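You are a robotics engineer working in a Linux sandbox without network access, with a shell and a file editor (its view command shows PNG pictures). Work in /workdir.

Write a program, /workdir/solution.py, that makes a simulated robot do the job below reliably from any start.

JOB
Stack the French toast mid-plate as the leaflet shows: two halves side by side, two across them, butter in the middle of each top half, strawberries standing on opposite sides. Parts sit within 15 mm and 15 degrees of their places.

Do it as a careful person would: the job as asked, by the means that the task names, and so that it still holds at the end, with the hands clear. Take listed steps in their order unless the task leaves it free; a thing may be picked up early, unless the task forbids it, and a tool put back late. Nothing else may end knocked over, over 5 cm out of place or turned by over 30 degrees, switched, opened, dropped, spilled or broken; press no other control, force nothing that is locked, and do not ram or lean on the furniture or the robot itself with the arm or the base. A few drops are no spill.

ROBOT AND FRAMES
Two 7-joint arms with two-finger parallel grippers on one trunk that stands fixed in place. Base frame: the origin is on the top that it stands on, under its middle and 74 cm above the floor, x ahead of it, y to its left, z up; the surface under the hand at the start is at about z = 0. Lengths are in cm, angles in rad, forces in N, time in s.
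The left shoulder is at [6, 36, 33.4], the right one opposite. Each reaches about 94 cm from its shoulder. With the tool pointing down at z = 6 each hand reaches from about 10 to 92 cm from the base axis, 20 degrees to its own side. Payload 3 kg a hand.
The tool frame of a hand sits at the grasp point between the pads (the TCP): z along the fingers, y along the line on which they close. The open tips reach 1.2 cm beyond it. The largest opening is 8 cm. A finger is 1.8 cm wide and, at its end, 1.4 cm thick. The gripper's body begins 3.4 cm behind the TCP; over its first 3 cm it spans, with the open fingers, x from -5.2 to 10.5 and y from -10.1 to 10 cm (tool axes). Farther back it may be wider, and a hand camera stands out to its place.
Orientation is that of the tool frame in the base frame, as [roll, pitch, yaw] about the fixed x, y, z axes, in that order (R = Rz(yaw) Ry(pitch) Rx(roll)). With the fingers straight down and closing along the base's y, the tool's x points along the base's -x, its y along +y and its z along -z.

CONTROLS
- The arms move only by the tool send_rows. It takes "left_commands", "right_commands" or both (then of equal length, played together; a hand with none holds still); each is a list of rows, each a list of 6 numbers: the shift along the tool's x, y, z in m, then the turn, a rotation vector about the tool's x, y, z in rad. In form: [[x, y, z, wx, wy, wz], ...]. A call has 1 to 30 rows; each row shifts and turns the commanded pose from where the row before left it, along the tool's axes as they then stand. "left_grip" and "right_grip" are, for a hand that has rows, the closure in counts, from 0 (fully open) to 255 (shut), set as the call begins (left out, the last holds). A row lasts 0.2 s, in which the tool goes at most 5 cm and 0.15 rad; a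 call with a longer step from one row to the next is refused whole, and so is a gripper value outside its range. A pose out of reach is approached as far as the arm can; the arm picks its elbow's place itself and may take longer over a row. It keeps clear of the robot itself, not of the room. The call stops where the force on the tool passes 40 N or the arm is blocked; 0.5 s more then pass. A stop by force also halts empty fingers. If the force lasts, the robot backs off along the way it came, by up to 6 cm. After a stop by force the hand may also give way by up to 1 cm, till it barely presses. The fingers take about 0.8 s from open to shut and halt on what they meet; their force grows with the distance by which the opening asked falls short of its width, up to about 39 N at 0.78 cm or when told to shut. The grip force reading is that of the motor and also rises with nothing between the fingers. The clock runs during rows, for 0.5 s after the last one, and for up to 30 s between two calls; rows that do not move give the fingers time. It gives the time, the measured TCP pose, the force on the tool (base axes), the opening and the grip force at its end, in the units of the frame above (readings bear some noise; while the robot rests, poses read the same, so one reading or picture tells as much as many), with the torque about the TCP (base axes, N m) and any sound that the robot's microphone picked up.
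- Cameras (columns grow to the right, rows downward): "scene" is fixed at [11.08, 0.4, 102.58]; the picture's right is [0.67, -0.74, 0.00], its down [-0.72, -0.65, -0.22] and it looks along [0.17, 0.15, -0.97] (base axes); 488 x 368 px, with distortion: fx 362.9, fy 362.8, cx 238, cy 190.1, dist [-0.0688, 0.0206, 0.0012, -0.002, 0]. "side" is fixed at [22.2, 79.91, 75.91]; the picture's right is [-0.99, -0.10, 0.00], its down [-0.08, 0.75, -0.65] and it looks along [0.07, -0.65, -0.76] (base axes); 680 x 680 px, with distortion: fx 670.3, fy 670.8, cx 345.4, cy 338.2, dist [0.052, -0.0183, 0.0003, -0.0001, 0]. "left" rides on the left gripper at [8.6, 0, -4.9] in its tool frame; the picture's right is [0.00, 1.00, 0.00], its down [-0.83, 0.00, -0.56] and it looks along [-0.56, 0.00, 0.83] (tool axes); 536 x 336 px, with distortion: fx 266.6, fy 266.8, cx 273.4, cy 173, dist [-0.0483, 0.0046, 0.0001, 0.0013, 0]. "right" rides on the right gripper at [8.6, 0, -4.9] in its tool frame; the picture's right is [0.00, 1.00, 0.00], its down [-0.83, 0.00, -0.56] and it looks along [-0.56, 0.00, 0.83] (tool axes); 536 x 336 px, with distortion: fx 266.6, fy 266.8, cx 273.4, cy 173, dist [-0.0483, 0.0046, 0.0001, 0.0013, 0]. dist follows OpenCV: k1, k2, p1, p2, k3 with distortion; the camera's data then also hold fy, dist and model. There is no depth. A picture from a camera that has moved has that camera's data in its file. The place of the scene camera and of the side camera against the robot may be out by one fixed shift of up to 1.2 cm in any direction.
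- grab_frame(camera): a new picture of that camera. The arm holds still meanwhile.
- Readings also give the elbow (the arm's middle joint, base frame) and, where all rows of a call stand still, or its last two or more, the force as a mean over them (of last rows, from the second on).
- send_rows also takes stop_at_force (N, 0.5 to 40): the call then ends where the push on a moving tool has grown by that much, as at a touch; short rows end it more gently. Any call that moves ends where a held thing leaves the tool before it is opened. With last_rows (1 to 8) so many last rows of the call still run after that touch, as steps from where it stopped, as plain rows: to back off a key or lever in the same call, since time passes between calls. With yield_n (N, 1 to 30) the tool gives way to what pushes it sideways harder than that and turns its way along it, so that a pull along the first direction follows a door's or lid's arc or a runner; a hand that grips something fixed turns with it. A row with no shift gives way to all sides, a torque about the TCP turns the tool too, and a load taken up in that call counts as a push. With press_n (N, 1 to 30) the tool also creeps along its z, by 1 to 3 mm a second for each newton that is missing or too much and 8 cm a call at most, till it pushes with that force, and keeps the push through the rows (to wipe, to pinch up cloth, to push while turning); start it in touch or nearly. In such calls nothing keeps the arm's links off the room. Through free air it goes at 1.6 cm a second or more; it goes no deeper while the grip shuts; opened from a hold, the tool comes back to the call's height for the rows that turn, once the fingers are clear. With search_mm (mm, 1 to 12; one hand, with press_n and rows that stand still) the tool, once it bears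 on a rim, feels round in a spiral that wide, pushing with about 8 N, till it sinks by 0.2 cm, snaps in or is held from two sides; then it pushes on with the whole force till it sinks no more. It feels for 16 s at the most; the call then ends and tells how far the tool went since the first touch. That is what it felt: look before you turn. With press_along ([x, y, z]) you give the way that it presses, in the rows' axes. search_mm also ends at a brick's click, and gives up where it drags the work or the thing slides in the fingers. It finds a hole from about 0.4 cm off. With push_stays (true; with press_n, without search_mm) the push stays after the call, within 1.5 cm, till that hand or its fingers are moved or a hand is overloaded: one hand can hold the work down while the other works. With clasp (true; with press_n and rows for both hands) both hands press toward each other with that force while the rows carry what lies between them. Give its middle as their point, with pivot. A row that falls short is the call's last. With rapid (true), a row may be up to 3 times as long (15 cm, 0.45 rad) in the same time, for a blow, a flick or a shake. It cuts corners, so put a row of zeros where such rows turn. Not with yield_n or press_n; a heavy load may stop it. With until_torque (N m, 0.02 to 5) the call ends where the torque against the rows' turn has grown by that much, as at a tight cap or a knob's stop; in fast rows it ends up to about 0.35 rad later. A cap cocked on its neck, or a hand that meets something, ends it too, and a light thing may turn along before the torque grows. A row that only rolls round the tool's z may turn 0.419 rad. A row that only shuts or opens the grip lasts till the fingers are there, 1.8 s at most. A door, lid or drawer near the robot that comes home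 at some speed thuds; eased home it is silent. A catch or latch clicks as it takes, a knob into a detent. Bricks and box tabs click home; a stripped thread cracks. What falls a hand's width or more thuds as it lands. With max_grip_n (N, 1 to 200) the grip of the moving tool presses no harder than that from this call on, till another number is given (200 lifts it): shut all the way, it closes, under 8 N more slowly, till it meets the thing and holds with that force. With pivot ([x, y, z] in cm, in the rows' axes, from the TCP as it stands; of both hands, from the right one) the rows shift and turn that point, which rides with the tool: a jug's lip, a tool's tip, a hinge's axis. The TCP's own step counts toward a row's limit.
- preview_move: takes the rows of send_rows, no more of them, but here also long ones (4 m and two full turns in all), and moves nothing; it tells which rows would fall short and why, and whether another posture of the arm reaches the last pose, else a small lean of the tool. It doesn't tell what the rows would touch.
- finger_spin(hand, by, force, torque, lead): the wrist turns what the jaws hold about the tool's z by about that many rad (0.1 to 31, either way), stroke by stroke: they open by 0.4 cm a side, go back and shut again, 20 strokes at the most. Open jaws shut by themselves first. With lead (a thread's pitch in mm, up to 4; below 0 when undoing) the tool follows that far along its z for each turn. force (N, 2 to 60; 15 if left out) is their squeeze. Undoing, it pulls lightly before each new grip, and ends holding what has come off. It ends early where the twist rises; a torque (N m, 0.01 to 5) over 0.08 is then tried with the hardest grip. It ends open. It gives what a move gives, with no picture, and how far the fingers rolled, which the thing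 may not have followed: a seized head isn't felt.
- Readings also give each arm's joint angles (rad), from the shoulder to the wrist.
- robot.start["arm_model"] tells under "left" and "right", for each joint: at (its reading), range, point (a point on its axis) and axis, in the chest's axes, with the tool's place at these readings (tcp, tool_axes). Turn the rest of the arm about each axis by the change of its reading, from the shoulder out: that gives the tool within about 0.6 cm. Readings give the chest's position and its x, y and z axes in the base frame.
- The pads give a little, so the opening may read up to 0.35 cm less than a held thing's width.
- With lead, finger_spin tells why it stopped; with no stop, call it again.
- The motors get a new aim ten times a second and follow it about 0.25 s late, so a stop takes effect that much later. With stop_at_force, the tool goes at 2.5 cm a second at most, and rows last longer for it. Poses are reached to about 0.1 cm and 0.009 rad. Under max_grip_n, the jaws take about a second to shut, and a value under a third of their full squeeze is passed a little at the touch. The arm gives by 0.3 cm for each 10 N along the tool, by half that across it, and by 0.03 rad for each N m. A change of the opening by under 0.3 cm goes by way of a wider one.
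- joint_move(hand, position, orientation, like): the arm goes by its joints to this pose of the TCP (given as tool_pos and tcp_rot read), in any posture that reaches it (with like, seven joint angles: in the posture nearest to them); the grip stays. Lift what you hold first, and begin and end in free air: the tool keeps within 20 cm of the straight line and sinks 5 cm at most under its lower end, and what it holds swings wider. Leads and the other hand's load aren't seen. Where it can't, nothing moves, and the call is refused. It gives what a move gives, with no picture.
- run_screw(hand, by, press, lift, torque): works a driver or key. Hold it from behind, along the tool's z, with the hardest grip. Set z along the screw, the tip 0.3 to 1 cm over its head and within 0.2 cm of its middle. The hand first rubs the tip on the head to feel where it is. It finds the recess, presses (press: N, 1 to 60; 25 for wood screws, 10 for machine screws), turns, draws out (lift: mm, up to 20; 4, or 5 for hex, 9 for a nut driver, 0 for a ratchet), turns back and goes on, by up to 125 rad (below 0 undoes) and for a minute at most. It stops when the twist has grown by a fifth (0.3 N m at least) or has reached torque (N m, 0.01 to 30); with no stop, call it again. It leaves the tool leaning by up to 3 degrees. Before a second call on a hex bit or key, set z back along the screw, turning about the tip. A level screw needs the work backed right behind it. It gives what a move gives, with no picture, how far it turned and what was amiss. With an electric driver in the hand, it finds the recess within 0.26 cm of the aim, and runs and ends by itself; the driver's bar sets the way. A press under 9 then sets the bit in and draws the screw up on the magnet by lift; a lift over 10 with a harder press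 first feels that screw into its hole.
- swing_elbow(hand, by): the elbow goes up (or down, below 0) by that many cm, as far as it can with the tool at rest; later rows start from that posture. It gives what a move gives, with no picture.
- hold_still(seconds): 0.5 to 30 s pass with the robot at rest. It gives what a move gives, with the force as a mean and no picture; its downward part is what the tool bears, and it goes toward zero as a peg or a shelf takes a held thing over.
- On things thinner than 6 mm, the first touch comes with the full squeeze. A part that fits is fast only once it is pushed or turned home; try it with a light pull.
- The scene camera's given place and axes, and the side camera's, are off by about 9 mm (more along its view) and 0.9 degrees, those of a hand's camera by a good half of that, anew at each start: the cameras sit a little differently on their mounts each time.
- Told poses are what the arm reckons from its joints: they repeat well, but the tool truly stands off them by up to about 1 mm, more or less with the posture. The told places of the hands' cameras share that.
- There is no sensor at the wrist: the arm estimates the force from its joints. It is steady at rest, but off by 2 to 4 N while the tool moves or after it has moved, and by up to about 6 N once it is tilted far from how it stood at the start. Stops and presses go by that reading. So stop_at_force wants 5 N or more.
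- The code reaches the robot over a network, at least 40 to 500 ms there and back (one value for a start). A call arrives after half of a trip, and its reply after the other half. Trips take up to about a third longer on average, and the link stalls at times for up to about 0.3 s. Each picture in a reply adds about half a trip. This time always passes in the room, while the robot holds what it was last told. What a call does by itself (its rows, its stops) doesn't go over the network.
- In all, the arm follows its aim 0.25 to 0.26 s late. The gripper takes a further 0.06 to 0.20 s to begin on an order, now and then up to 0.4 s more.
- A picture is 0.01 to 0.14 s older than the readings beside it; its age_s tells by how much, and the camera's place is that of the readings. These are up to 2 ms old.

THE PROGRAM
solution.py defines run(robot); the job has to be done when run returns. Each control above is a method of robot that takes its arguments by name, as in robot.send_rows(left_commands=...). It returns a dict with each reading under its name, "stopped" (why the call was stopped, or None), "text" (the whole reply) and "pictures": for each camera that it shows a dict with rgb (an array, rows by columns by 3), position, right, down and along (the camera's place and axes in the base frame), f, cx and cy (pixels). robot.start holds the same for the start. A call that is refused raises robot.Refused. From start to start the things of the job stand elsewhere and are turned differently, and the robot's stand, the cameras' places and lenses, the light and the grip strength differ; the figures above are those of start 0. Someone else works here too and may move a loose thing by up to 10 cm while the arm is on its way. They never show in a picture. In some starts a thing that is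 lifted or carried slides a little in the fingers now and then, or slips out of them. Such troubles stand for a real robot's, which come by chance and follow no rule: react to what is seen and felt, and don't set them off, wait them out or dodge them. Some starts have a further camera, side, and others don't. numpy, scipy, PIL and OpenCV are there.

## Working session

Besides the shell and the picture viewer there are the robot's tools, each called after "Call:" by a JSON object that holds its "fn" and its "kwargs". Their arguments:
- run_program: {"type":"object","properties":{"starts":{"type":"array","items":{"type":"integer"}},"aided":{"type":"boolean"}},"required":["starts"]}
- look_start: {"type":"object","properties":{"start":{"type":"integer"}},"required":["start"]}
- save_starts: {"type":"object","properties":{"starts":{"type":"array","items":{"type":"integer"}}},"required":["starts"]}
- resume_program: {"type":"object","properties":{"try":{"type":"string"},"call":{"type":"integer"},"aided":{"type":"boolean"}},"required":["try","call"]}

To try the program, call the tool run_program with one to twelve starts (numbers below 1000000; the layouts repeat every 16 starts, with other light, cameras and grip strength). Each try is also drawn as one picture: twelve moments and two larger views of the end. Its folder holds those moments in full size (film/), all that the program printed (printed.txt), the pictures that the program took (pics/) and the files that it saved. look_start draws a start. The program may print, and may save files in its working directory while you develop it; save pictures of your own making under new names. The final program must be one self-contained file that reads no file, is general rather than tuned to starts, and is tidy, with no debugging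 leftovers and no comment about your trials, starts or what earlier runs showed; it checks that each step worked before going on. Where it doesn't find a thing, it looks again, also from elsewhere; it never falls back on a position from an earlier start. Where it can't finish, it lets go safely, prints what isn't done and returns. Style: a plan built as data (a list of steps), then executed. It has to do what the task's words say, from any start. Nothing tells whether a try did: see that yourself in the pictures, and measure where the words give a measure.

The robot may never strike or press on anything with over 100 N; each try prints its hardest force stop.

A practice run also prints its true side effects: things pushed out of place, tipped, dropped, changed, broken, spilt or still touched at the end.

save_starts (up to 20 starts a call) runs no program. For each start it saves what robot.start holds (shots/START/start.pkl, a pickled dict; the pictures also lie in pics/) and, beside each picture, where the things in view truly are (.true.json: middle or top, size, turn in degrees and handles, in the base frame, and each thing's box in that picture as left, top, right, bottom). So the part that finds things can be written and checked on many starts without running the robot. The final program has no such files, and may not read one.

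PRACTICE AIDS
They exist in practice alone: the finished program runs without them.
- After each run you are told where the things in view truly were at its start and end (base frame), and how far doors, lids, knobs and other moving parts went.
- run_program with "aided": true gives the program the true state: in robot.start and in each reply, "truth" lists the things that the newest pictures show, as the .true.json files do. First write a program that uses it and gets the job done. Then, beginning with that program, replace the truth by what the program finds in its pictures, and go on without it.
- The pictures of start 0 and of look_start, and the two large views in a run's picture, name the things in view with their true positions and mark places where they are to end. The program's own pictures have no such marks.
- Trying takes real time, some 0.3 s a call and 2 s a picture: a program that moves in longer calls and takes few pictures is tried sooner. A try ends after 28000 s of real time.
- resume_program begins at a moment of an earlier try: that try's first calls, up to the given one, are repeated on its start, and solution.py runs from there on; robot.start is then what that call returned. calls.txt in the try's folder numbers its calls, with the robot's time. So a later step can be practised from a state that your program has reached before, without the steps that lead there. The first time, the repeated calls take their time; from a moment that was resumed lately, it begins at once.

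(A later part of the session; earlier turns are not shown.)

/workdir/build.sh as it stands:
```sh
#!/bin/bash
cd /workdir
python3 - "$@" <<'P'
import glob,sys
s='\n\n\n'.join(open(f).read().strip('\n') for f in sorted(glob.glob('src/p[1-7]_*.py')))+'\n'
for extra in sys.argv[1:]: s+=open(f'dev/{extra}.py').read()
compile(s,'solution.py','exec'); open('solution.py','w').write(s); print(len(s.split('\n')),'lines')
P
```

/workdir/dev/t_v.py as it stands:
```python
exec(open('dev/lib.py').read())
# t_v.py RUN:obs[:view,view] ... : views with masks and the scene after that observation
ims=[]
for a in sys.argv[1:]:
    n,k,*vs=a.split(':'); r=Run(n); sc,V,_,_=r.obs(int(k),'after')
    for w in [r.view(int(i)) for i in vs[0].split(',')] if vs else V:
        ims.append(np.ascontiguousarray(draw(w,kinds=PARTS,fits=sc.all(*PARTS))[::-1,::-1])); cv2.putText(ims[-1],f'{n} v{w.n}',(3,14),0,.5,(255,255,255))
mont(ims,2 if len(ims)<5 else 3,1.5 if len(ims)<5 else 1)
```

```bash
cd /workdir; ./build.sh debug; cat src/p4_vision.py
```

```text
1820 lines
# ---------------------------------------------------------------- seeing

PLATE_TINT = np.array([-0.17, -0.10])
FINGER_SHADOW = np.vstack([FINGER, lattice([-1.5, 1.5], [0.0, 3.5], [-3.5])])
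CLIPPED = np.log(250)  # from here on a colour channel is overexposed
OUTLINE_POINTS = 48
SIGHT_STEPS = np.array([0.5, 1.0, 1.7, 2.6, 3.8, 5.5])[:, None, None]


@dataclass
class Camera:
    """How a hand camera differs from its data: shift and turn on its mount (own axes), and colour cast."""
    mount: np.ndarray = field(default_factory=lambda: np.zeros(6))
    tint: np.ndarray = field(default_factory=lambda: np.zeros(2))


def disc(radius):
    return cv2.getStructuringElement(cv2.MORPH_ELLIPSE, (2 * radius + 1, 2 * radius + 1))


class View:
    """One picture of a hand camera, without its lens distortion."""

    def __init__(self, picture, camera, pose, gap):
        self.focal, self.centre = np.array([picture["f"], picture["fy"]]), np.array([picture["cx"], picture["cy"]])
        matrix = np.vstack([np.column_stack([np.diag(self.focal), self.centre]), UP])
        self.shape = picture["rgb"].shape[:2]
        lens = cv2.initUndistortRectifyMap(matrix, np.array(picture["dist"], float), None, matrix, self.shape[::-1],
                                           cv2.CV_32FC1)
        rgb = cv2.remap(np.asarray(picture["rgb"], np.float32), *lens, cv2.INTER_LINEAR, borderMode=cv2.BORDER_REPLICATE)
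        self.log = np.log(cv2.GaussianBlur(rgb, (0, 0), 0.8) + 6)
        self.told = np.array(picture["position"]), np.array([picture[axis] for axis in ("right", "down", "along")]).T
        self.fingers = [pose[0] + ((FINGER_SHADOW + gap / 2 * Y) * [1, side, 1]) @ pose[1].T for side in (1, -1)]
        self.camera, self.tint = camera, None
        self.on_plate = self.in_pan = self.on_stack = np.zeros(self.shape, bool)
        self.stack_scale = 0.0
        self.refresh()

    def refresh(self):
        """Takes over what is now known of the camera."""
        p, R = self.told
        self.p, self.R = p + R @ self.camera.mount[:3], R @ from_vector(self.camera.mount[3:])
        if self.tint is not self.camera.tint:
            self.tint, self.edge_maps = self.camera.tint, {}
        self.blocked = self.cover(self.fingers, 5)

    def note_backgrounds(self, scene):
        """Notes where the plate, the pan and the stack are, for parts can be told from them even in glare or shade."""
        self.on_plate, self.in_pan = (self.cover([dish.p + 0.92 * kind.shape for dish in scene.all(kind)], 0) > 0
                                      for kind in (PLATE, PAN))
        for plate in scene.all(PLATE):
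            stack = [half.points() for half in scene.all(TOAST) if np.linalg.norm(half.p - plate.p) < 8]
            self.on_stack = self.cover([np.vstack([points, points + 1.7 * UP]) for points in stack], 2) > 0
            self.stack_scale = self.focal[0] / max(self.project(plate.p + 5 * UP)[1], 12)  # pixels to the cm
        self.edge_maps = {kind: edges for kind, edges in self.edge_maps.items() if kind not in (TOAST, BUTTER)}

    def project(self, points):
        local = (points - self.p) @ self.R
        return local[..., :2] / np.maximum(local[..., 2:], 0.5) * self.focal + self.centre, local[..., 2]

    def rays(self, pixels):
        return np.insert((pixels - self.centre) / self.focal, 2, 1, axis=-1) @ self.R.T

    def at_height(self, pixel, z):
        ray = self.rays(pixel)
        return self.p + ray * (z - self.p[2]) / min(ray[2], -0.05)

    def cover(self, hulls, margin):
        """The pixels that these convex bodies take up."""
        mask = np.zeros(self.shape, np.uint8)
        for points in hulls:
            cv2.fillConvexPoly(mask, cv2.convexHull(np.round(self.project(points)[0]).astype(np.int32)), 1)
        return cv2.dilate(mask, disc(margin))

    def sample(self, image, pixels, outside):
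        return ndimage.map_coordinates(image, np.moveaxis(pixels, -1, 0)[::-1], order=1, cval=outside, output=float)

    def shows(self, points):
        pixels, depth = self.project(points)
        return (self.sample(self.blocked, pixels, 1) < 0.5) & (depth > 2)

    def chroma(self):
        """Logarithms of red over green and of green over blue."""
        return np.moveaxis(self.log[..., :2] - self.log[..., 1:] - self.tint, -1, 0)

    def wood(self):
        red, green = self.chroma()
        return (np.abs(green - 1.15 * red) < 0.12) & (red > 0.12) & (red < 0.45)

    def mask(self, kind):
        """The pixels of this kind's colour."""
        red, green = self.chroma()
        warm, yellow, shade = red + green, green - 1.2 * red, self.shade()
        if kind is PLATE:
            return (red < 0.03) & (warm < 0.05) & (green < 0.1) & (yellow > -0.02) & (shade > -0.7)
        if kind is PAN:
            return (shade < -0.55) & (warm < 0.6) | (yellow > 0.2) & (ndimage.minimum_filter(shade, 25) < -0.5)
        if kind is BOARD:
            return ndimage.median_filter(green - 1.15 * red + 0.1 * shade, 5) < -0.11
        berry = red - 0.5 * green > 0.46
        if kind is BERRY:
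            return berry
        pale = (np.abs(red - 0.05) < 0.15) & (green < 0.58 + 0.3 * np.minimum(red - 0.1, 0))
        unblurred = shade > ndimage.maximum_filter(shade, 3) - 0.3
        if kind is BUTTER:
            glaring = self.on_stack & (self.log[..., 0] > CLIPPED)
            sure = pale & (yellow > 0.17) & (shade > -0.4) & ~glaring
            plain = widened(sure, (yellow > 0.16) & (red > -0.1) & ~glaring, 0.35) & unblurred
            return plain & ~self.on_stack | self.butter_on_stack(plain)
        golden = (yellow > 0.2) & (green > 0.5) & ~pale
        sure = (golden | (warm > 1.1) & ~berry) & (ndimage.uniform_filter(1.0 * golden, 15) > 0.06)
        maybe = (warm + 0.2 * shade > 0.52) & ~berry
        return (widened(sure, maybe, 0.5) | self.in_pan & maybe | self.on_plate & (warm > 0.35) & ~berry) & unblurred

    def butter_on_stack(self, plain):
        """Glaring toast has the colour of butter, but not in such broad, even patches that are lighter than the rest."""
        if not self.on_stack.any():
            return self.on_stack
        (red, green), blue = self.chroma(), self.log[..., 2]
        even = (np.hypot(*np.gradient(blue)) < 0.03) & (blue > np.median(blue[self.on_stack]) + 0.2)
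        tops = broad(even & (red < 0.17) & (green > 0.02) & (green < 0.56), max(0.6 * self.stack_scale - 2, 3))
        return self.on_stack & (broad(plain, 0.7 * self.stack_scale) | (cv2.dilate(tops.astype(np.uint8), disc(2)) > 0))

    def shade(self):
        """Logarithm of the brightness against that of the table."""
        level, wood = self.log.mean(-1), self.wood()
        return level - np.percentile(level[wood] if wood.mean() > 0.02 else level, 65)

    def edges(self, kind):
        """Signed distance in pixels to the edge of the patches of this kind's colour, below 0 inside them."""
        if kind not in self.edge_maps:
            mask = cv2.morphologyEx((self.mask(kind) & (self.blocked == 0)).astype(np.uint8), cv2.MORPH_CLOSE, disc(1))
            mask = cv2.morphologyEx(fill_holes(mask, 0.012 if kind in PARTS else 1), cv2.MORPH_OPEN, disc(2))
            inside, outside = (cv2.distanceTransform(m, cv2.DIST_L2, cv2.DIST_MASK_PRECISE) for m in (mask, 1 - mask))
            self.edge_maps[kind] = np.clip(np.where(mask, 0.5 - inside, outside - 0.5), -400, 400)
        return self.edge_maps[kind]

    def outline(self, thing):
        """Evenly spread points where the lines of sight graze the thing, and the outward normals there."""
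        points = thing.points()
        pixels = self.project(points)[0]
        ring = cv2.convexHull(pixels.astype(np.float32), returnPoints=False)[:, 0]
        a, b = points[ring], points[np.roll(ring, -1)]
        lengths = np.linalg.norm(pixels[np.roll(ring, -1)] - pixels[ring], axis=1) + 1e-9
        ends = np.cumsum(lengths)
        along = (np.arange(OUTLINE_POINTS) + 0.5) / OUTLINE_POINTS * ends[-1]
        side = np.searchsorted(ends, along)
        grazed = b[side] + ((ends[side] - along) / lengths[side])[:, None] * (a - b)[side]
        normals = unit(np.cross(a - self.p, b - self.p))[side]
        return grazed, normals * np.sign(dot(normals, grazed - thing.p))[:, None]

    def misses(self, thing, grazed):
        """How far each point of an outline lies outside the patch of its colour, and how far it well might."""
        pixels, depth = self.project(grazed)
        miss, pixel = self.sample(self.edges(thing.kind), pixels, 0), depth / self.focal[0]
        if thing.kind is BUTTER and thing.on_toast and thing.upright:  # its sides may take the colour of the toast
            rim = grazed * [1, 1, 0] + thing.points()[:, 2].max() * UP
            rim_miss = self.sample(self.edges(BUTTER), self.project(rim)[0], 0)
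            miss = np.where(np.abs(rim_miss) < np.abs(miss), rim_miss, miss)
        return miss * pixel, pixel + 0.015 * thing.kind.size[1]


def widened(sure, maybe, share):
    """The sure pixels, and those patches of the others of which at least this share is sure."""
    count, labels = cv2.connectedComponents((sure | maybe).astype(np.uint8), connectivity=4)
    shares = np.bincount(labels[sure], minlength=count) / np.maximum(np.bincount(labels.ravel(), minlength=count), 1)
    return sure | (shares > share)[labels]


def broad(mask, radius):
    """Those patches of a mask in which a disc of this radius has room."""
    cores = cv2.morphologyEx(mask.astype(np.uint8), cv2.MORPH_OPEN, disc(round(radius)))
    return mask & (cv2.dilate(cores, disc(round(radius / 2))) > 0)


def fill_holes(mask, share):
    """Fills the holes of a mask that are smaller than this share of the picture."""
    _, labels, stats, _ = cv2.connectedComponentsWithStats(1 - mask, connectivity=4)
    small = stats[:, cv2.CC_STAT_AREA] < share * mask.size
    small[np.concatenate([labels[0], labels[-1], labels[:, 0], labels[:, -1]])] = False
    return mask | small[labels].astype(np.uint8)


def stiffness(shifts, degrees, axes=np.eye(3)):
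    """How firmly a pose is known, from its spread along and about the given axes."""
    both = np.kron(np.eye(2), axes)
    return both @ np.diag(np.concatenate([shifts, np.radians(degrees)]) ** -2.0) @ both.T


RESTING = stiffness([30, 30, 0.1], [0.3, 0.3, 200])
LOOSE = stiffness([30, 30, 0.4], [60, 60, 200])
UNMOVED = stiffness([0.3, 0.3, 0.2], [2, 2, 4])
UNSEEN, BELIEVED, UNUSUAL, UNLIKELY = 0.55, 0.5, 0.03, 0.15  # degrees of doubt
ODD, DENIED = 0.22, 0.4                                     # degrees of surprise


class Matcher:
    """Finds the poses at which the outlines of things match the patches of their colour in some views."""

    def __init__(self, views, scene, kind):
        self.views, self.scene, self.kind = views, scene, kind
        self.twins = [view.cover([twin.points() for twin in scene.all(kind)], 2) for view in views]

    def evidence(self, thing, careful):
        """Misses of the outline's visible points in units of their play, their slopes by the pose, and the rest's count."""
        misses, slopes, unseen = [np.zeros(0)], [np.zeros((0, 6))], 0
        near = [other for other in self.scene.things if careful and other.distance(thing.points()).min() < 4]
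        for view, twins in zip(self.views, self.twins):
            grazed, normals = view.outline(thing)
            seen = view.shows(grazed)
            if seen.mean() < 0.25:
                continue
            seen &= view.sample(twins, view.project(grazed)[0], 0) < 0.5
            for other in near:
                seen &= other.distance(grazed + SIGHT_STEPS * unit(view.p - grazed)).min(0) > 0
            miss, play = view.misses(thing, grazed)
            misses.append((miss / play)[seen])
            slopes.append((np.hstack([normals, np.cross(grazed - thing.p, normals)]) / play[:, None])[seen])
            unseen += (~seen).sum()
        return np.concatenate(misses), np.concatenate(slopes), unseen

    def fit(self, thing, firmness, softness, careful=False, anchor=None):
        """Moves a thing onto its patches, held to the anchor, or else to a floor at its tilt."""
        thing = replace(thing, views=self.views)
        for soft in softness:
            misses, slopes, _ = self.evidence(thing, careful)
            weights = 0.3 / (1 + (misses / soft) ** 2)
            strain = self.strain(thing, anchor)
            damping = np.diag([0.5, 0.5, 0.5, 4, 4, 4])
            step = -np.linalg.solve(slopes.T * weights @ slopes + firmness + damping,
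                                    slopes.T * weights @ misses + firmness @ strain)
            thing.p, thing.R = thing.p + step[:3], from_vector(step[3:]) @ thing.R
        misses, _, unseen = self.evidence(thing, careful)
        strain = self.strain(thing, anchor)
        costs = np.minimum(np.abs(misses) / 2.5, 1).sum() + UNSEEN * (unseen + 1) + 0.3 * strain @ firmness @ strain
        thing.doubt = costs / (len(misses) + unseen + 1)
        return thing

    def strain(self, thing, anchor):
        if anchor:
            return np.concatenate([thing.p - anchor.p, to_vector(thing.R @ anchor.R.T)])
        gaps = thing.bottom - np.array(self.scene.floors(thing.p) if thing.kind in PARTS else [0.0])
        return np.concatenate([UP * gaps[np.abs(gaps).argmin()], to_vector(thing.R @ thing.at_rest().T)])

    def surprise(self, thing):
        """How far the views speak against a thing being where it was: by its outline, or by a shift."""
        nearby = self.fit(thing, UNMOVED, (3, 2, 1), True, thing)
        misses, _, unseen = self.evidence(nearby, True)
        if len(misses) <= unseen:
            return 0.0
        return max(np.mean(np.abs(misses) > 2.5), 0.7 * np.linalg.norm(nearby.p - thing.p))

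    def best(self, guesses):
        """The best match from some rough poses: lying level as a rule, or else propped on something."""
        level = [guess for guess in guesses if turn_size(guess.R @ guess.at_rest().T) < 0.05]
        fits = [self.settled(self.polish(level, RESTING))] if level else []
        if self.kind in PARTS:
            propped = self.polish([guess for guess in guesses if guess not in level] + fits, LOOSE)
            fits.append(replace(propped, doubt=1.15 * propped.doubt + (UNUSUAL if self.scene.props(propped) else UNLIKELY)))
        return min(fits, key=lambda thing: thing.doubt)

    def settled(self, thing):
        thing.R = thing.at_rest()
        thing.p = thing.p - self.strain(thing, None)[:3]
        return thing

    def polish(self, guesses, firmness):
        rough = sorted((self.fit(guess, firmness, (12, 8, 5, 3, 2)) for guess in guesses), key=lambda thing: thing.doubt)
        fine = (self.fit(thing, firmness, (3, 2, 1.5, 1, 1, 1, 1), careful=True) for thing in rough[:3])
        return min(fine, key=lambda thing: thing.doubt)

    def guesses(self, p):
        """Rough poses of all likely turns about a point."""
        kind = self.kind
        turns = [turn(UP, yaw) for yaw in range(0, kind.symmetry or 1, 30)]
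        turns += [turn(UP, yaw) @ turn(X, tilt) for tilt in kind.tilts[1:] + kind.props for yaw in range(0, 360, 45)]
        slack = (kind.size[0] - kind.size[1]) / 2
        return [Thing(kind, p + shift * R[:, 0], R) for R in turns for shift in ({-slack, 0, slack} if slack > 0 else [0])]

    def seeds(self):
        """Points at the middles of patches that are about as wide as this kind and that nothing known explains."""
        found = []
        for view in self.views:
            known = self.scene.all(*{self.kind, BUTTER} if self.kind is TOAST else [self.kind])
            spare = (view.edges(self.kind) < 0) & (view.cover([thing.points() for thing in known], 3) == 0)
            depth = cv2.distanceTransform(np.pad(spare, 1).astype(np.uint8), cv2.DIST_L2, 5)[1:-1, 1:-1]
            while depth.max() > 3:
                row, column = np.unravel_index(depth.argmax(), depth.shape)
                pixel, radius = np.array([column, row]), depth[row, column]
                cv2.circle(depth, (int(column), int(row)), int(2.2 * radius) + 2, 0, -1)
                for p in self.landings(view, pixel):
                    width = 2 * radius * view.project(p)[1] / view.focal[0] / self.kind.size[:2].min()
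                    if 0.4 < width < 1.7 and (WORK_AREA[0] < p[:2]).all() and (p[:2] < WORK_AREA[1]).all():
                        found.append((abs(width - 1.1), p))
        return [p for _, p in sorted(found, key=lambda item: item[0])]

    def landings(self, view, pixel):
        """Where a thing seen at this pixel may rest."""
        half = self.kind.size[2] / 2
        if self.kind in GROUND:
            return [view.at_height(pixel, half)]
        levels = {round(z, 1) for height in (1, 3.5, 6) for z in self.scene.floors(view.at_height(pixel, height))}
        places = [view.at_height(pixel, z + half) for z in levels]
        return [p for p in places if abs(self.scene.floors(p)[-1] + half - p[2]) < 1.3] or [view.at_height(pixel, half)]

    def discover(self):
        """The best match among the patches that nothing known explains, or None."""
        tried, best = [], None
        for p in self.seeds():
            if len(tried) < 6 and all(np.linalg.norm(p - other) > 0.4 * self.kind.size[1] for other in tried):
                tried.append(p)
                thing = self.best(self.guesses(p))
                if thing.doubt < (best.doubt if best else BELIEVED) and self.scene.has_room(thing):
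                    best = thing
                if best and best.doubt < 0.6 * BELIEVED:
                    break
        return best


def in_sight(thing, view):
    return view.shows(view.outline(thing)[0]).mean() > (0.8 if thing.kind in PARTS else 0.45)


def update(scene, views, focus=(), kinds=GROUND + PARTS):
    """Brings the scene up to date: refits things in focus or out of place, drops the gone and finds the missing."""
    for kind in kinds:
        for view in views if kind is TOAST else []:
            view.note_backgrounds(scene)
        for thing in scene.all(kind):
            showing = [view for view in views if in_sight(thing, view)]
            close = [view for view in showing if np.linalg.norm(view.p - thing.p) < 27 + kind.size[0]]
            if thing in focus and showing:
                refit(scene, thing, views, True)
            elif Matcher(close, scene.without(thing), kind).surprise(thing) > DENIED:
                refit(scene, thing, views, all(view.sample(view.edges(kind), view.project(thing.p[None])[0], 0) > 0
                                               for view in showing))
        known = len(scene.all(kind))
        while len(scene.all(kind)) < kind.count and (thing := Matcher(views, scene, kind).discover()):
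            scene.things.append(thing)
        for thing in scene.all(kind)[known:] if kind.count > 1 else []:
            refit(scene, thing, views, True)


def refit(scene, thing, views, may_be_gone):
    """Matches a known thing anew, together with its earlier views where they agree."""
    rest = scene.without(thing)
    matcher = Matcher(views, rest, thing.kind)
    guesses = [replace(thing, R=thing.at_rest()), thing, *matcher.guesses(thing.p)]
    better = matcher.best(guesses)
    earlier = [view for view in thing.views if view not in views and in_sight(thing, view)]
    if earlier:
        joint = Matcher(views + earlier[:3], rest, thing.kind).best([better, *guesses])
        if matcher.fit(joint, UNMOVED, (1,), True, joint).doubt < better.doubt + 0.08:
            better = replace(joint, doubt=min(joint.doubt, better.doubt))
    if better.doubt >= BELIEVED and thing.kind in GROUND:
        better = matcher.discover() or thing
    if better.doubt < BELIEVED:
        vars(thing).update(vars(better))
    elif may_be_gone:
        scene.things.remove(thing)


def map_clutter(scene, views):
    """Notes where the views show something other than the bare table or a known thing."""
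    low, high = WORK_AREA
    cells = lattice(np.arange(low[0], high[0]), np.arange(low[1], high[1]), [0])
    votes = np.zeros(len(cells))
    for view in views:
        pixels = view.project(cells)[0]
        open_to_view = view.shows(cells) & (view.sample(view.cover([t.points() for t in scene.things], 3), pixels, 1) == 0)
        votes += open_to_view * (1 - 2 * view.sample(1.0 * (view.wood() & (view.shade() > -1.0)), pixels, 0))
    cluttered = ndimage.binary_opening(votes.reshape((high - low).astype(int)) > 0.5, np.ones((2, 2)))
    scene.clutter = ndimage.distance_transform_edt(~cluttered) - 0.5


def calibrate(camera, views, plate):
    """Sets a camera's mount and colour cast so that its views agree on the plate, and moves the plate there."""
    inner = plate.p + lattice(np.arange(-7, 8), np.arange(-7, 8), [0])
    colours = [[view.sample(layer, view.project(inner)[0], 0)[view.shows(inner)] for layer in view.chroma()]
               for view in views]
    camera.tint = camera.tint + np.median(np.hstack(colours), 1) - PLATE_TINT
    spread = np.array([0.35] * 3 + [np.radians(0.4)] * 3 + [2.0, 2.0, 0.5])
    state, origin = np.concatenate([camera.mount, np.zeros(3)]), plate.p
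    for soft in (5, 3, 2, 1, 0.7, 0.5, 0.5):
        normal, pull = np.diag(spread ** -2.0), state / spread ** 2
        for view in views:
            view.refresh()
            grazed, normals = view.outline(plate)
            pixels, depth = view.project(grazed)
            per_cm = view.focal[0] / depth[:, None]
            miss = view.sample(view.edges(PLATE), pixels, 0) + state[8]
            slopes = np.hstack([-normals @ view.R * per_cm, -np.cross(grazed - view.p, normals) @ view.R * per_cm,
                                normals[:, :2] * per_cm, np.ones_like(per_cm)])
            weights = view.shows(grazed) / (1 + (miss / soft) ** 2)
            normal, pull = normal + slopes.T * weights @ slopes, pull + slopes.T * weights @ miss
        state = state - np.linalg.solve(normal, pull)
        camera.mount, plate.p = state[:6], origin + [*state[6:8], 0]
```

```bash
cd /workdir; python3 dev/t_v.py 026_start10:5:17 024_start720012:39:73 2>&1 | tail -20
```

```text
(no output)
```

View /workdir/t.png

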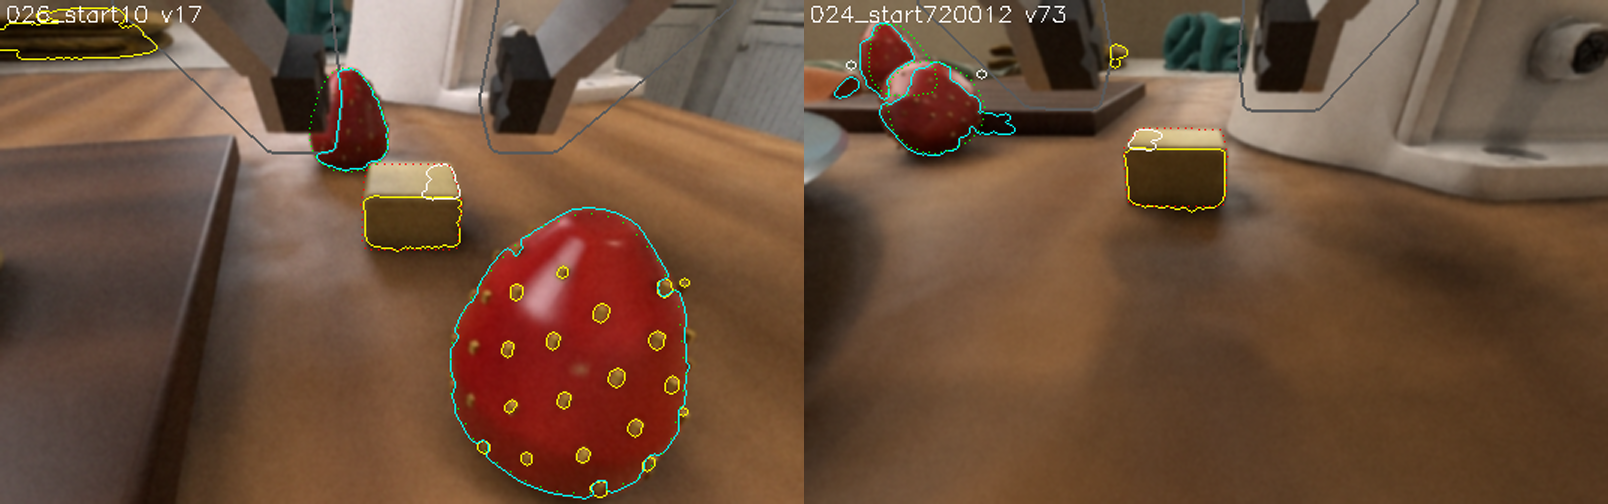

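Call:
{"fn": "run_program", "kwargs": {"starts": [800012,816012,832012,800009,800013,800004,800006,800003]}}

```text
start 800012: the program ran to its end; ended at 763 s after 442 calls; force stops 0; side effects: none; picture: runs/027_start800012/film.png
truly, at the start (base frame, cm): breakfast plate middle [31.8, -16.4, 1.1], turned -90.0 degrees; french toast half middle [36.5, 20.7, 1.6], turned -133.0 degrees; french toast half middle [34.3, 7.1, 1.6], turned -134.0 degrees; butter piece middle [17.4, -50.9, 0.8], turned -134.0 degrees; hulled strawberry middle [24.4, -30.8, 1.3], turned 180.0 degrees; french toast half middle [28.6, 12.8, 1.6], turned -136.0 degrees; french toast half middle [42.2, 15.0, 1.6], turned -137.0 degrees; butter piece middle [14.8, -26.8, 0.8], turned 2.0 degrees; hulled strawberry middle [32.1, -40.3, 3.0], turned 176.0 degrees; serving leaflet middle [62.0, -6.4, 13.3], turned -92.0 degrees; orange napkin middle [52.0, -38.6, 0.7], its own corners [[38.8, -42.5, 0.1], [64.5, -43.5, 0.1], [65.1, -30.2, 0.1], [38.9, -32.7, 0.1]], 46% lying open; striped towel middle [51.0, -62.3, 0.5], its own corners [[43.3, -48.0, 0.1], [42.4, -76.3, 0.1], [62.6, -76.4, 0.1], [60.4, -47.9, 0.1]], 48% lying open; garnish board middle [26.2, -43.0, 0.6], turned 0.0 degrees; large skillet middle [41.4, 19.9, 3.6], turned -135.0 degrees
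truly, at the end (base frame, cm): breakfast plate middle [31.8, -16.4, 1.1], turned -90.0 degrees; french toast half middle [31.6, -13.5, 3.8], turned 180.0 degrees; french toast half middle [29.0, -16.3, 1.6], turned -90.0 degrees; butter piece middle [31.7, -19.0, 5.7], turned -90.0 degrees; hulled strawberry middle [31.8, -24.0, 2.3], turned -176.0 degrees; french toast half middle [34.5, -16.3, 1.6], turned -90.0 degrees; french toast half middle [31.7, -19.1, 3.8], turned 180.0 degrees; butter piece middle [31.8, -13.7, 5.7], turned -90.0 degrees; hulled strawberry middle [31.8, -8.5, 2.3], turned 146.0 degrees; striped towel middle [51.0, -62.3, 0.5], its own corners [[43.3, -48.0, 0.1], [42.4, -76.3, 0.1], [62.6, -76.4, 0.1], [60.4, -47.9, 0.1]], 48% lying open; garnish board middle [26.2, -43.0, 0.6], turned 0.0 degrees
The French toast is stacked.

start 816012: the program ran to its end; ended at 699 s after 465 calls; force stops 0; side effects: none; picture: runs/027_start816012/film.png
truly, at the start (base frame, cm): breakfast plate middle [31.8, -16.4, 1.1], turned -90.0 degrees; french toast half middle [36.5, 20.7, 1.6], turned -133.0 degrees; french toast half middle [34.3, 7.1, 1.6], turned -134.0 degrees; butter piece middle [17.4, -50.9, 0.8], turned -134.0 degrees; hulled strawberry middle [24.4, -30.8, 1.3], turned 180.0 degrees; french toast half middle [28.6, 12.8, 1.6], turned -136.0 degrees; french toast half middle [42.2, 15.0, 1.6], turned -137.0 degrees; butter piece middle [14.8, -26.8, 0.8], turned 2.0 degrees; hulled strawberry middle [32.1, -40.3, 3.0], turned 176.0 degrees; serving leaflet middle [62.0, -6.4, 13.3], turned -92.0 degrees; orange napkin middle [52.0, -38.6, 0.7], its own corners [[38.8, -42.5, 0.1], [64.5, -43.5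, 0.1], [65.1, -30.2, 0.1], [38.9, -32.7, 0.1]], 46% lying open; garnish board middle [26.2, -43.0, 0.6], turned 0.0 degrees; striped towel middle [51.0, -62.3, 0.5], its own corners [[43.3, -48.0, 0.1], [42.4, -76.3, 0.1], [62.6, -76.4, 0.1], [60.4, -47.9, 0.1]], 48% lying open; large skillet middle [41.4, 19.9, 3.6], turned -135.0 degrees
truly, at the end (base frame, cm): breakfast plate middle [31.8, -16.4, 1.1], turned -90.0 degrees; french toast half middle [32.0, -19.0, 3.8], turned -180.0 degrees; french toast half middle [29.2, -16.4, 1.6], turned -90.0 degrees; butter piece middle [31.8, -19.0, 5.7], turned -180.0 degrees; hulled strawberry middle [31.8, -8.5, 2.3], turned -6.0 degrees; french toast half middle [31.8, -13.6, 3.8], turned -180.0 degrees; french toast half middle [34.6, -16.3, 1.6], turned -90.0 degrees; butter piece middle [31.7, -13.6, 5.7], turned 0.0 degrees; hulled strawberry middle [31.8, -24.1, 2.3], turned 107.0 degrees; striped towel middle [51.0, -62.3, 0.5], its own corners [[43.3, -48.0, 0.1], [42.4, -76.3, 0.1], [62.6, -76.4, 0.1], [60.4, -47.9, 0.1]], 48% lying open; garnish board middle [26.2, -43.0, 0.6], turned 0.0 degrees
truly, parts that move: door lever turns from 0 (shut) to 40 (open) degrees: -0 at the start, -0 to -0 on the way, -0 at the end
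Setback in the step 'set down the far bottom half': the toast half does not seem to be where it was
The French toast is stacked.

start 832012: the program ran to its end; ended at 866 s after 471 calls; force stops 0; side effects: none; picture: runs/027_start832012/film.png
truly, at the start (base frame, cm): breakfast plate middle [31.8, -16.4, 1.1], turned -90.0 degrees; french toast half middle [36.5, 20.7, 1.6], turned -133.0 degrees; french toast half middle [34.3, 7.1, 1.6], turned -134.0 degrees; butter piece middle [17.4, -50.9, 0.8], turned -134.0 degrees; hulled strawberry middle [24.4, -30.8, 1.3], turned 180.0 degrees; french toast half middle [28.6, 12.8, 1.6], turned -136.0 degrees; french toast half middle [42.2, 15.0, 1.6], turned -137.0 degrees; butter piece middle [14.8, -26.8, 0.8], turned 2.0 degrees; hulled strawberry middle [32.1, -40.3, 3.0], turned 176.0 degrees; serving leaflet middle [62.0, -6.4, 13.3], turned -92.0 degrees; striped towel middle [51.0, -62.3, 0.5], its own corners [[43.3, -48.0, 0.1], [42.4, -76.3, 0.1], [62.6, -76.4, 0.1], [60.4, -47.9, 0.1]], 48% lying open; orange napkin middle [52.0, -38.6, 0.7], its own corners [[38.8, -42.5, 0.1], [64.5, -43.5, 0.1], [65.1, -30.2, 0.1], [38.9, -32.7, 0.1]], 46% lying open; large skillet middle [41.4, 19.9, 3.6], turned -135.0 degrees; garnish board middle [26.2, -43.0, 0.6], turned 0.0 degrees
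truly, at the end (base frame, cm): breakfast plate middle [31.8, -16.4, 1.1], turned -90.0 degrees; french toast half middle [32.0, -13.7, 3.8], turned -180.0 degrees; french toast half middle [29.1, -16.4, 1.6], turned -90.0 degrees; butter piece middle [31.8, -19.1, 5.7], turned 179.0 degrees; hulled strawberry middle [31.7, -24.1, 2.3], turned -161.0 degrees; french toast half middle [34.5, -16.3, 1.6], turned -90.0 degrees; french toast half middle [31.9, -19.1, 3.8], turned -180.0 degrees; butter piece middle [31.8, -13.7, 5.7], turned -90.0 degrees; hulled strawberry middle [31.8, -8.5, 2.3], turned 149.0 degrees; striped towel middle [51.0, -62.3, 0.5], its own corners [[43.3, -48.0, 0.1], [42.4, -76.3, 0.1], [62.6, -76.4, 0.1], [60.4, -47.9, 0.1]], 48% lying open; garnish board middle [26.2, -43.0, 0.6], turned 0.0 degrees
Setback in the step 'lay butter on the left top half': the butter does not seem to be where it was
The French toast is stacked.

start 800009: the program ran to its end; ended at 679 s after 439 calls; force stops 0; side effects: none; picture: runs/027_start800009/film.png
truly, at the start (base frame, cm): breakfast plate middle [32.2, 0.3, 1.1], turned -87.0 degrees; french toast half middle [36.5, 35.7, 1.6], turned -133.0 degrees; french toast half middle [34.3, 22.1, 1.6], turned -134.0 degrees; butter piece middle [16.6, -32.6, 1.3], turned -92.0 degrees; hulled strawberry middle [21.9, -27.6, 3.0], turned 75.0 degrees; french toast half middle [28.6, 27.8, 1.6], turned -136.0 degrees; french toast half middle [42.2, 30.0, 1.6], turned -137.0 degrees; butter piece middle [32.5, -26.0, 2.0], turned 85.0 degrees; hulled strawberry middle [13.5, -7.1, 1.8], turned 53.0 degrees; serving leaflet middle [62.3, 8.2, 13.3], turned -92.0 degrees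; orange napkin middle [52.0, -23.6, 0.7], its own corners [[38.8, -27.5, 0.1], [64.5, -28.5, 0.1], [65.1, -15.2, 0.1], [38.9, -17.7, 0.1]], 46% lying open; large skillet middle [41.3, 34.9, 3.6], turned -135.0 degrees; striped towel middle [50.9, -47.3, 0.5], its own corners [[43.3, -33.0, 0.1], [42.4, -61.3, 0.1], [62.6, -61.4, 0.1], [60.4, -32.9, 0.1]], 48% lying open; garnish board middle [27.2, -27.3, 0.6], turned -11.0 degrees
truly, at the end (base frame, cm): breakfast plate middle [32.2, 0.3, 1.1], turned -87.0 degrees; french toast half middle [32.2, 3.0, 3.8], turned -180.0 degrees; french toast half middle [29.4, 0.3, 1.6], turned -90.0 degrees; butter piece middle [32.1, 3.1, 5.7], turned 0.0 degrees; hulled strawberry middle [32.1, -7.6, 2.3], turned 20.0 degrees; french toast half middle [32.2, -2.4, 3.8], turned 180.0 degrees; french toast half middle [34.8, 0.5, 1.6], turned -90.0 degrees; butter piece middle [32.0, -2.5, 5.7], turned 90.0 degrees; hulled strawberry middle [32.1, 8.2, 2.3], turned 38.0 degrees; folded yellow t-shirt middle [41.5, -80.5, 3.1], turned -89.0 degrees; folded yellow t-shirt middle [42.5, -80.0, 1.0], turned -91.0 degrees; teal t-shirt middle [13.9, -80.9, 3.3], its own corners (two of the hem, then the upper outer ends) [[18.4, -80.3, 0.3], [14.3, -79.6, 0.1], [9.2, -73.7, 0.1], [15.8, -91.1, 0.1]], the middle of its top edge [8.5, -82.3, 0.7], 21% lying open; striped towel middle [50.9, -47.3, 0.5], its own corners [[43.3, -33.0, 0.1], [42.4, -61.3, 0.1], [62.6, -61.4, 0.1], [60.4, -32.9, 0.1]], 48% lying open; large skillet middle [41.3, 34.9, 3.6], turned -135.0 degrees
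The French toast is stacked.

start 800013: the program ran to its end; ended at 742 s after 464 calls; force stops 0; side effects: none; picture: runs/027_start800013/film.png
truly, at the start (base frame, cm): breakfast plate middle [31.2, -16.2, 1.1], turned -94.0 degrees; french toast half middle [36.5, 20.7, 1.6], turned -133.0 degrees; french toast half middle [34.3, 7.1, 1.6], turned -134.0 degrees; butter piece middle [17.6, -49.3, 1.3], turned 98.0 degrees; hulled strawberry middle [22.7, -55.6, 1.3], turned 42.0 degrees; french toast half middle [19.4, 7.5, 1.1], turned -56.0 degrees; french toast half middle [42.2, 15.0, 1.6], turned -137.0 degrees; butter piece middle [15.6, -53.8, 0.8], turned 89.0 degrees; hulled strawberry middle [32.3, -34.8, 3.0], turned -49.0 degrees; serving leaflet middle [62.2, -6.0, 13.3], turned -92.0 degrees; teal t-shirt middle [13.9, -95.9, 3.3], its own corners (two of the hem, then the upper outer ends) [[18.4, -95.3, 0.3], [14.3, -94.6, 0.1], [9.2, -88.7, 0.1], [15.9, -106.1, 0.1]], the middle of its top edge [8.5, -97.3, 0.7], 21% lying open; large skillet middle [41.4, 19.9, 3.6], turned -135.0 degrees
truly, at the end (base frame, cm): breakfast plate middle [31.2, -16.2, 1.1], turned -94.0 degrees; french toast half middle [31.3, -18.9, 3.8], turned -180.0 degrees; french toast half middle [28.6, -16.2, 1.6], turned -90.0 degrees; butter piece middle [31.1, -13.4, 5.7], turned -180.0 degrees; hulled strawberry middle [31.2, -8.3, 2.3], turned -171.0 degrees; french toast half middle [31.0, -13.4, 3.8], turned 180.0 degrees; french toast half middle [33.9, -16.1, 1.6], turned -90.0 degrees; butter piece middle [31.3, -18.8, 5.7], turned -90.0 degrees; hulled strawberry middle [31.2, -23.9, 2.3], turned -158.0 degrees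; striped towel middle [51.0, -62.3, 0.5], its own corners [[43.3, -48.0, 0.1], [42.4, -76.3, 0.1], [62.6, -76.4, 0.1], [60.4, -47.9, 0.1]], 48% lying open; garnish board middle [26.2, -43.0, 0.6], turned 0.0 degrees
truly, parts that move: door lever turns from 0 (shut) to 40 (open) degrees: -0 at the start, -0 to -0 on the way, -0 at the end
The French toast is stacked.

start 800004: the program ran to its end; ended at 802 s after 471 calls; force stops 0; side effects: none; picture: runs/027_start800004/film.png
truly, at the start (base frame, cm): breakfast plate middle [27.1, 5.5, 1.1], turned -98.0 degrees; french toast half middle [36.5, 40.7, 1.6], turned -134.0 degrees; french toast half middle [34.3, 27.1, 1.6], turned -134.0 degrees; butter piece middle [35.1, -25.0, 0.8], turned -135.0 degrees; hulled strawberry middle [13.6, -21.7, 1.8], turned 14.0 degrees; french toast half middle [28.6, 32.8, 1.6], turned -136.0 degrees; french toast half middle [42.2, 35.0, 1.6], turned -137.0 degrees; butter piece middle [29.5, -12.2, 0.8], turned -177.0 degrees; hulled strawberry middle [16.1, -18.6, 1.3], turned 87.0 degrees; orange napkin middle [52.0, -18.6, 0.7], its own corners [[38.8, -22.6, 0.1], [64.5, -23.5, 0.1], [65.1, -10.2, 0.1], [38.9, -12.8, 0.1]], 46% lying open; large skillet middle [41.4, 39.9, 3.6], turned -135.0 degrees; serving leaflet middle [62.4, 14.2, 13.3], turned -93.0 degrees; striped towel middle [50.9, -42.3, 0.5], its own corners [[43.3, -28.0, 0.1], [42.4, -56.3, 0.1], [62.6, -56.4, 0.1], [60.4, -27.9, 0.1]], 48% lying open; garnish board middle [26.2, -23.0, 0.6], turned 0.0 degrees
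truly, at the end (base frame, cm): breakfast plate middle [27.1, 5.5, 1.1], turned -98.0 degrees; french toast half middle [26.8, 2.7, 3.8], turned 180.0 degrees; french toast half middle [27.2, 8.1, 3.8], turned 180.0 degrees; butter piece middle [27.0, 8.1, 5.7], turned -86.0 degrees; hulled strawberry middle [27.0, -2.3, 2.3], turned -94.0 degrees; french toast half middle [29.7, 5.5, 1.6], turned -90.0 degrees; french toast half middle [24.3, 5.5, 1.6], turned -90.0 degrees; butter piece middle [27.0, 2.8, 5.7], turned 180.0 degrees; hulled strawberry middle [27.0, 13.0, 2.3], turned -87.0 degrees; folded yellow t-shirt middle [41.5, -75.5, 3.1], turned -89.0 degrees; folded yellow t-shirt middle [42.5, -75.1, 1.0], turned -91.0 degrees; teal t-shirt middle [13.9, -75.9, 3.3], its own corners (two of the hem, then the upper outer ends) [[18.4, -75.3, 0.3], [14.3, -74.7, 0.1], [9.2, -68.7, 0.1], [15.8, -86.1, 0.1]], the middle of its top edge [8.5, -77.3, 0.7], 21% lying open; large skillet middle [41.4, 39.9, 3.6], turned -135.0 degrees; striped towel middle [50.9, -42.3, 0.5], its own corners [[43.3, -28.0, 0.1], [42.4, -56.3, 0.1], [62.6, -56.4, 0.1], [60.4, -27.9, 0.1]], 48% lying open
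Setback in the step 'set down the near bottom half': stopped in row 24 (left hand): the held thing left the tool; the commanded pose is now the measur
The French toast is stacked.

start 800006: the program ran to its end; ended at 718 s after 440 calls; force stops 0; side effects: none; picture: runs/027_start800006/film.png
truly, at the start (base frame, cm): breakfast plate middle [32.0, -1.5, 1.1], turned -90.0 degrees; french toast half middle [36.5, 35.7, 1.6], turned -134.0 degrees; french toast half middle [34.3, 22.1, 1.6], turned -134.0 degrees; butter piece middle [32.2, -39.5, 1.3], turned -174.0 degrees; hulled strawberry middle [35.8, -20.0, 1.8], turned 100.0 degrees; french toast half middle [28.6, 27.8, 1.6], turned -136.0 degrees; french toast half middle [42.2, 30.0, 1.6], turned -137.0 degrees; butter piece middle [27.7, -17.3, 0.8], turned -88.0 degrees; hulled strawberry middle [34.8, -31.2, 1.8], turned -106.0 degrees; serving leaflet middle [62.4, 7.5, 13.3], turned -90.0 degrees; orange napkin middle [52.0, -23.6, 0.7], its own corners [[38.8, -27.6, 0.1], [64.5, -28.5, 0.1], [65.1, -15.2, 0.1], [38.9, -17.8, 0.1]], 46% lying open; large skillet middle [41.4, 34.9, 3.6], turned -135.0 degrees; garnish board middle [26.2, -28.0, 0.6], turned 0.0 degrees; striped towel middle [50.9, -47.3, 0.5], its own corners [[43.3, -33.0, 0.1], [42.4, -61.3, 0.1], [62.6, -61.4, 0.1], [60.4, -32.9, 0.1]], 48% lying open
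truly, at the end (base frame, cm): breakfast plate middle [32.0, -1.5, 1.1], turned -90.0 degrees; french toast half middle [32.0, 1.1, 3.8], turned 180.0 degrees; french toast half middle [29.3, -1.6, 1.6], turned -90.0 degrees; butter piece middle [32.1, 1.2, 5.7], turned 0.0 degrees; hulled strawberry middle [32.1, -9.2, 2.3], turned 5.0 degrees; french toast half middle [32.2, -4.2, 3.8], turned -180.0 degrees; french toast half middle [34.8, -1.5, 1.6], turned -90.0 degrees; butter piece middle [32.1, -4.2, 5.7], turned -90.0 degrees; hulled strawberry middle [32.1, 6.3, 2.3], turned -22.0 degrees; folded yellow t-shirt middle [41.5, -80.5, 3.1], turned -89.0 degrees; folded yellow t-shirt middle [42.5, -80.1, 1.0], turned -91.0 degrees; teal t-shirt middle [13.9, -80.9, 3.3], its own corners (two of the hem, then the upper outer ends) [[18.4, -80.3, 0.3], [14.3, -79.7, 0.1], [9.2, -73.7, 0.1], [15.8, -91.1, 0.1]], the middle of its top edge [8.5, -82.3, 0.7], 21% lying open; striped towel middle [50.9, -47.3, 0.5], its own corners [[43.3, -33.0, 0.1], [42.4, -61.3, 0.1], [62.6, -61.4, 0.1], [60.4, -32.9, 0.1]], 48% lying open; large skillet middle [41.4, 34.9, 3.6], turned -135.0 degrees
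Setback in the step 'lay butter on the right top half': the butter does not seem to be where it was
The French toast is stacked.

start 800003: the program ran to its end; ended at 746 s after 468 calls; force stops 0; side effects: none; picture: runs/027_start800003/film.png
truly, at the start (base frame, cm): breakfast plate middle [30.0, 11.2, 1.1], turned -92.0 degrees; french toast half middle [36.5, 50.7, 1.6], turned -133.0 degrees; french toast half middle [34.3, 37.1, 1.6], turned -134.0 degrees; butter piece middle [13.1, -1.9, 0.8], turned -33.0 degrees; hulled strawberry middle [15.2, -15.2, 1.8], turned 122.0 degrees; french toast half middle [28.6, 42.8, 1.6], turned -136.0 degrees; french toast half middle [42.2, 45.0, 1.6], turned -137.0 degrees; butter piece middle [18.5, -8.7, 1.7], turned -131.0 degrees; hulled strawberry middle [24.1, -25.4, 1.3], turned -147.0 degrees; orange napkin middle [52.0, -8.6, 0.7], its own corners [[38.8, -12.5, 0.1], [64.5, -13.5, 0.1], [65.1, -0.2, 0.1], [38.9, -2.7, 0.1]], 46% lying open; serving leaflet middle [62.3, 24.5, 13.3], turned -89.0 degrees; large skillet middle [41.3, 49.9, 3.6], turned -135.0 degrees; garnish board middle [26.2, -13.0, 0.6], turned 0.0 degrees; striped towel middle [50.9, -32.3, 0.5], its own corners [[43.3, -18.0, 0.1], [42.4, -46.3, 0.1], [62.6, -46.4, 0.1], [60.4, -17.9, 0.1]], 48% lying open
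truly, at the end (base frame, cm): breakfast plate middle [30.0, 11.2, 1.1], turned -92.0 degrees; french toast half middle [32.6, 11.2, 1.6], turned -90.0 degrees; french toast half middle [29.9, 8.5, 3.8], turned 180.0 degrees; butter piece middle [29.9, 8.6, 5.7], turned 0.0 degrees; hulled strawberry middle [30.0, 3.4, 2.3], turned 16.0 degrees; french toast half middle [30.0, 14.0, 3.8], turned -180.0 degrees; french toast half middle [27.2, 11.2, 1.6], turned -90.0 degrees; butter piece middle [29.9, 14.0, 5.7], turned -90.0 degrees; hulled strawberry middle [29.9, 19.1, 2.3], turned -35.0 degrees; folded yellow t-shirt middle [41.5, -65.5, 3.1], turned -89.0 degrees; folded yellow t-shirt middle [42.5, -65.0, 1.0], turned -91.0 degrees; teal t-shirt middle [13.9, -65.9, 3.3], its own corners (two of the hem, then the upper outer ends) [[18.4, -65.3, 0.3], [14.3, -64.6, 0.1], [9.2, -58.7, 0.1], [15.8, -76.1, 0.1]], the middle of its top edge [8.5, -67.3, 0.7], 21% lying open; large skillet middle [41.3, 49.9, 3.6], turned -135.0 degrees
Setback in the step 'stand a strawberry on the left': stopped in row 3 (left hand): the held thing left the tool; the commanded pose is now the measur
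The French toast is stacked.
```

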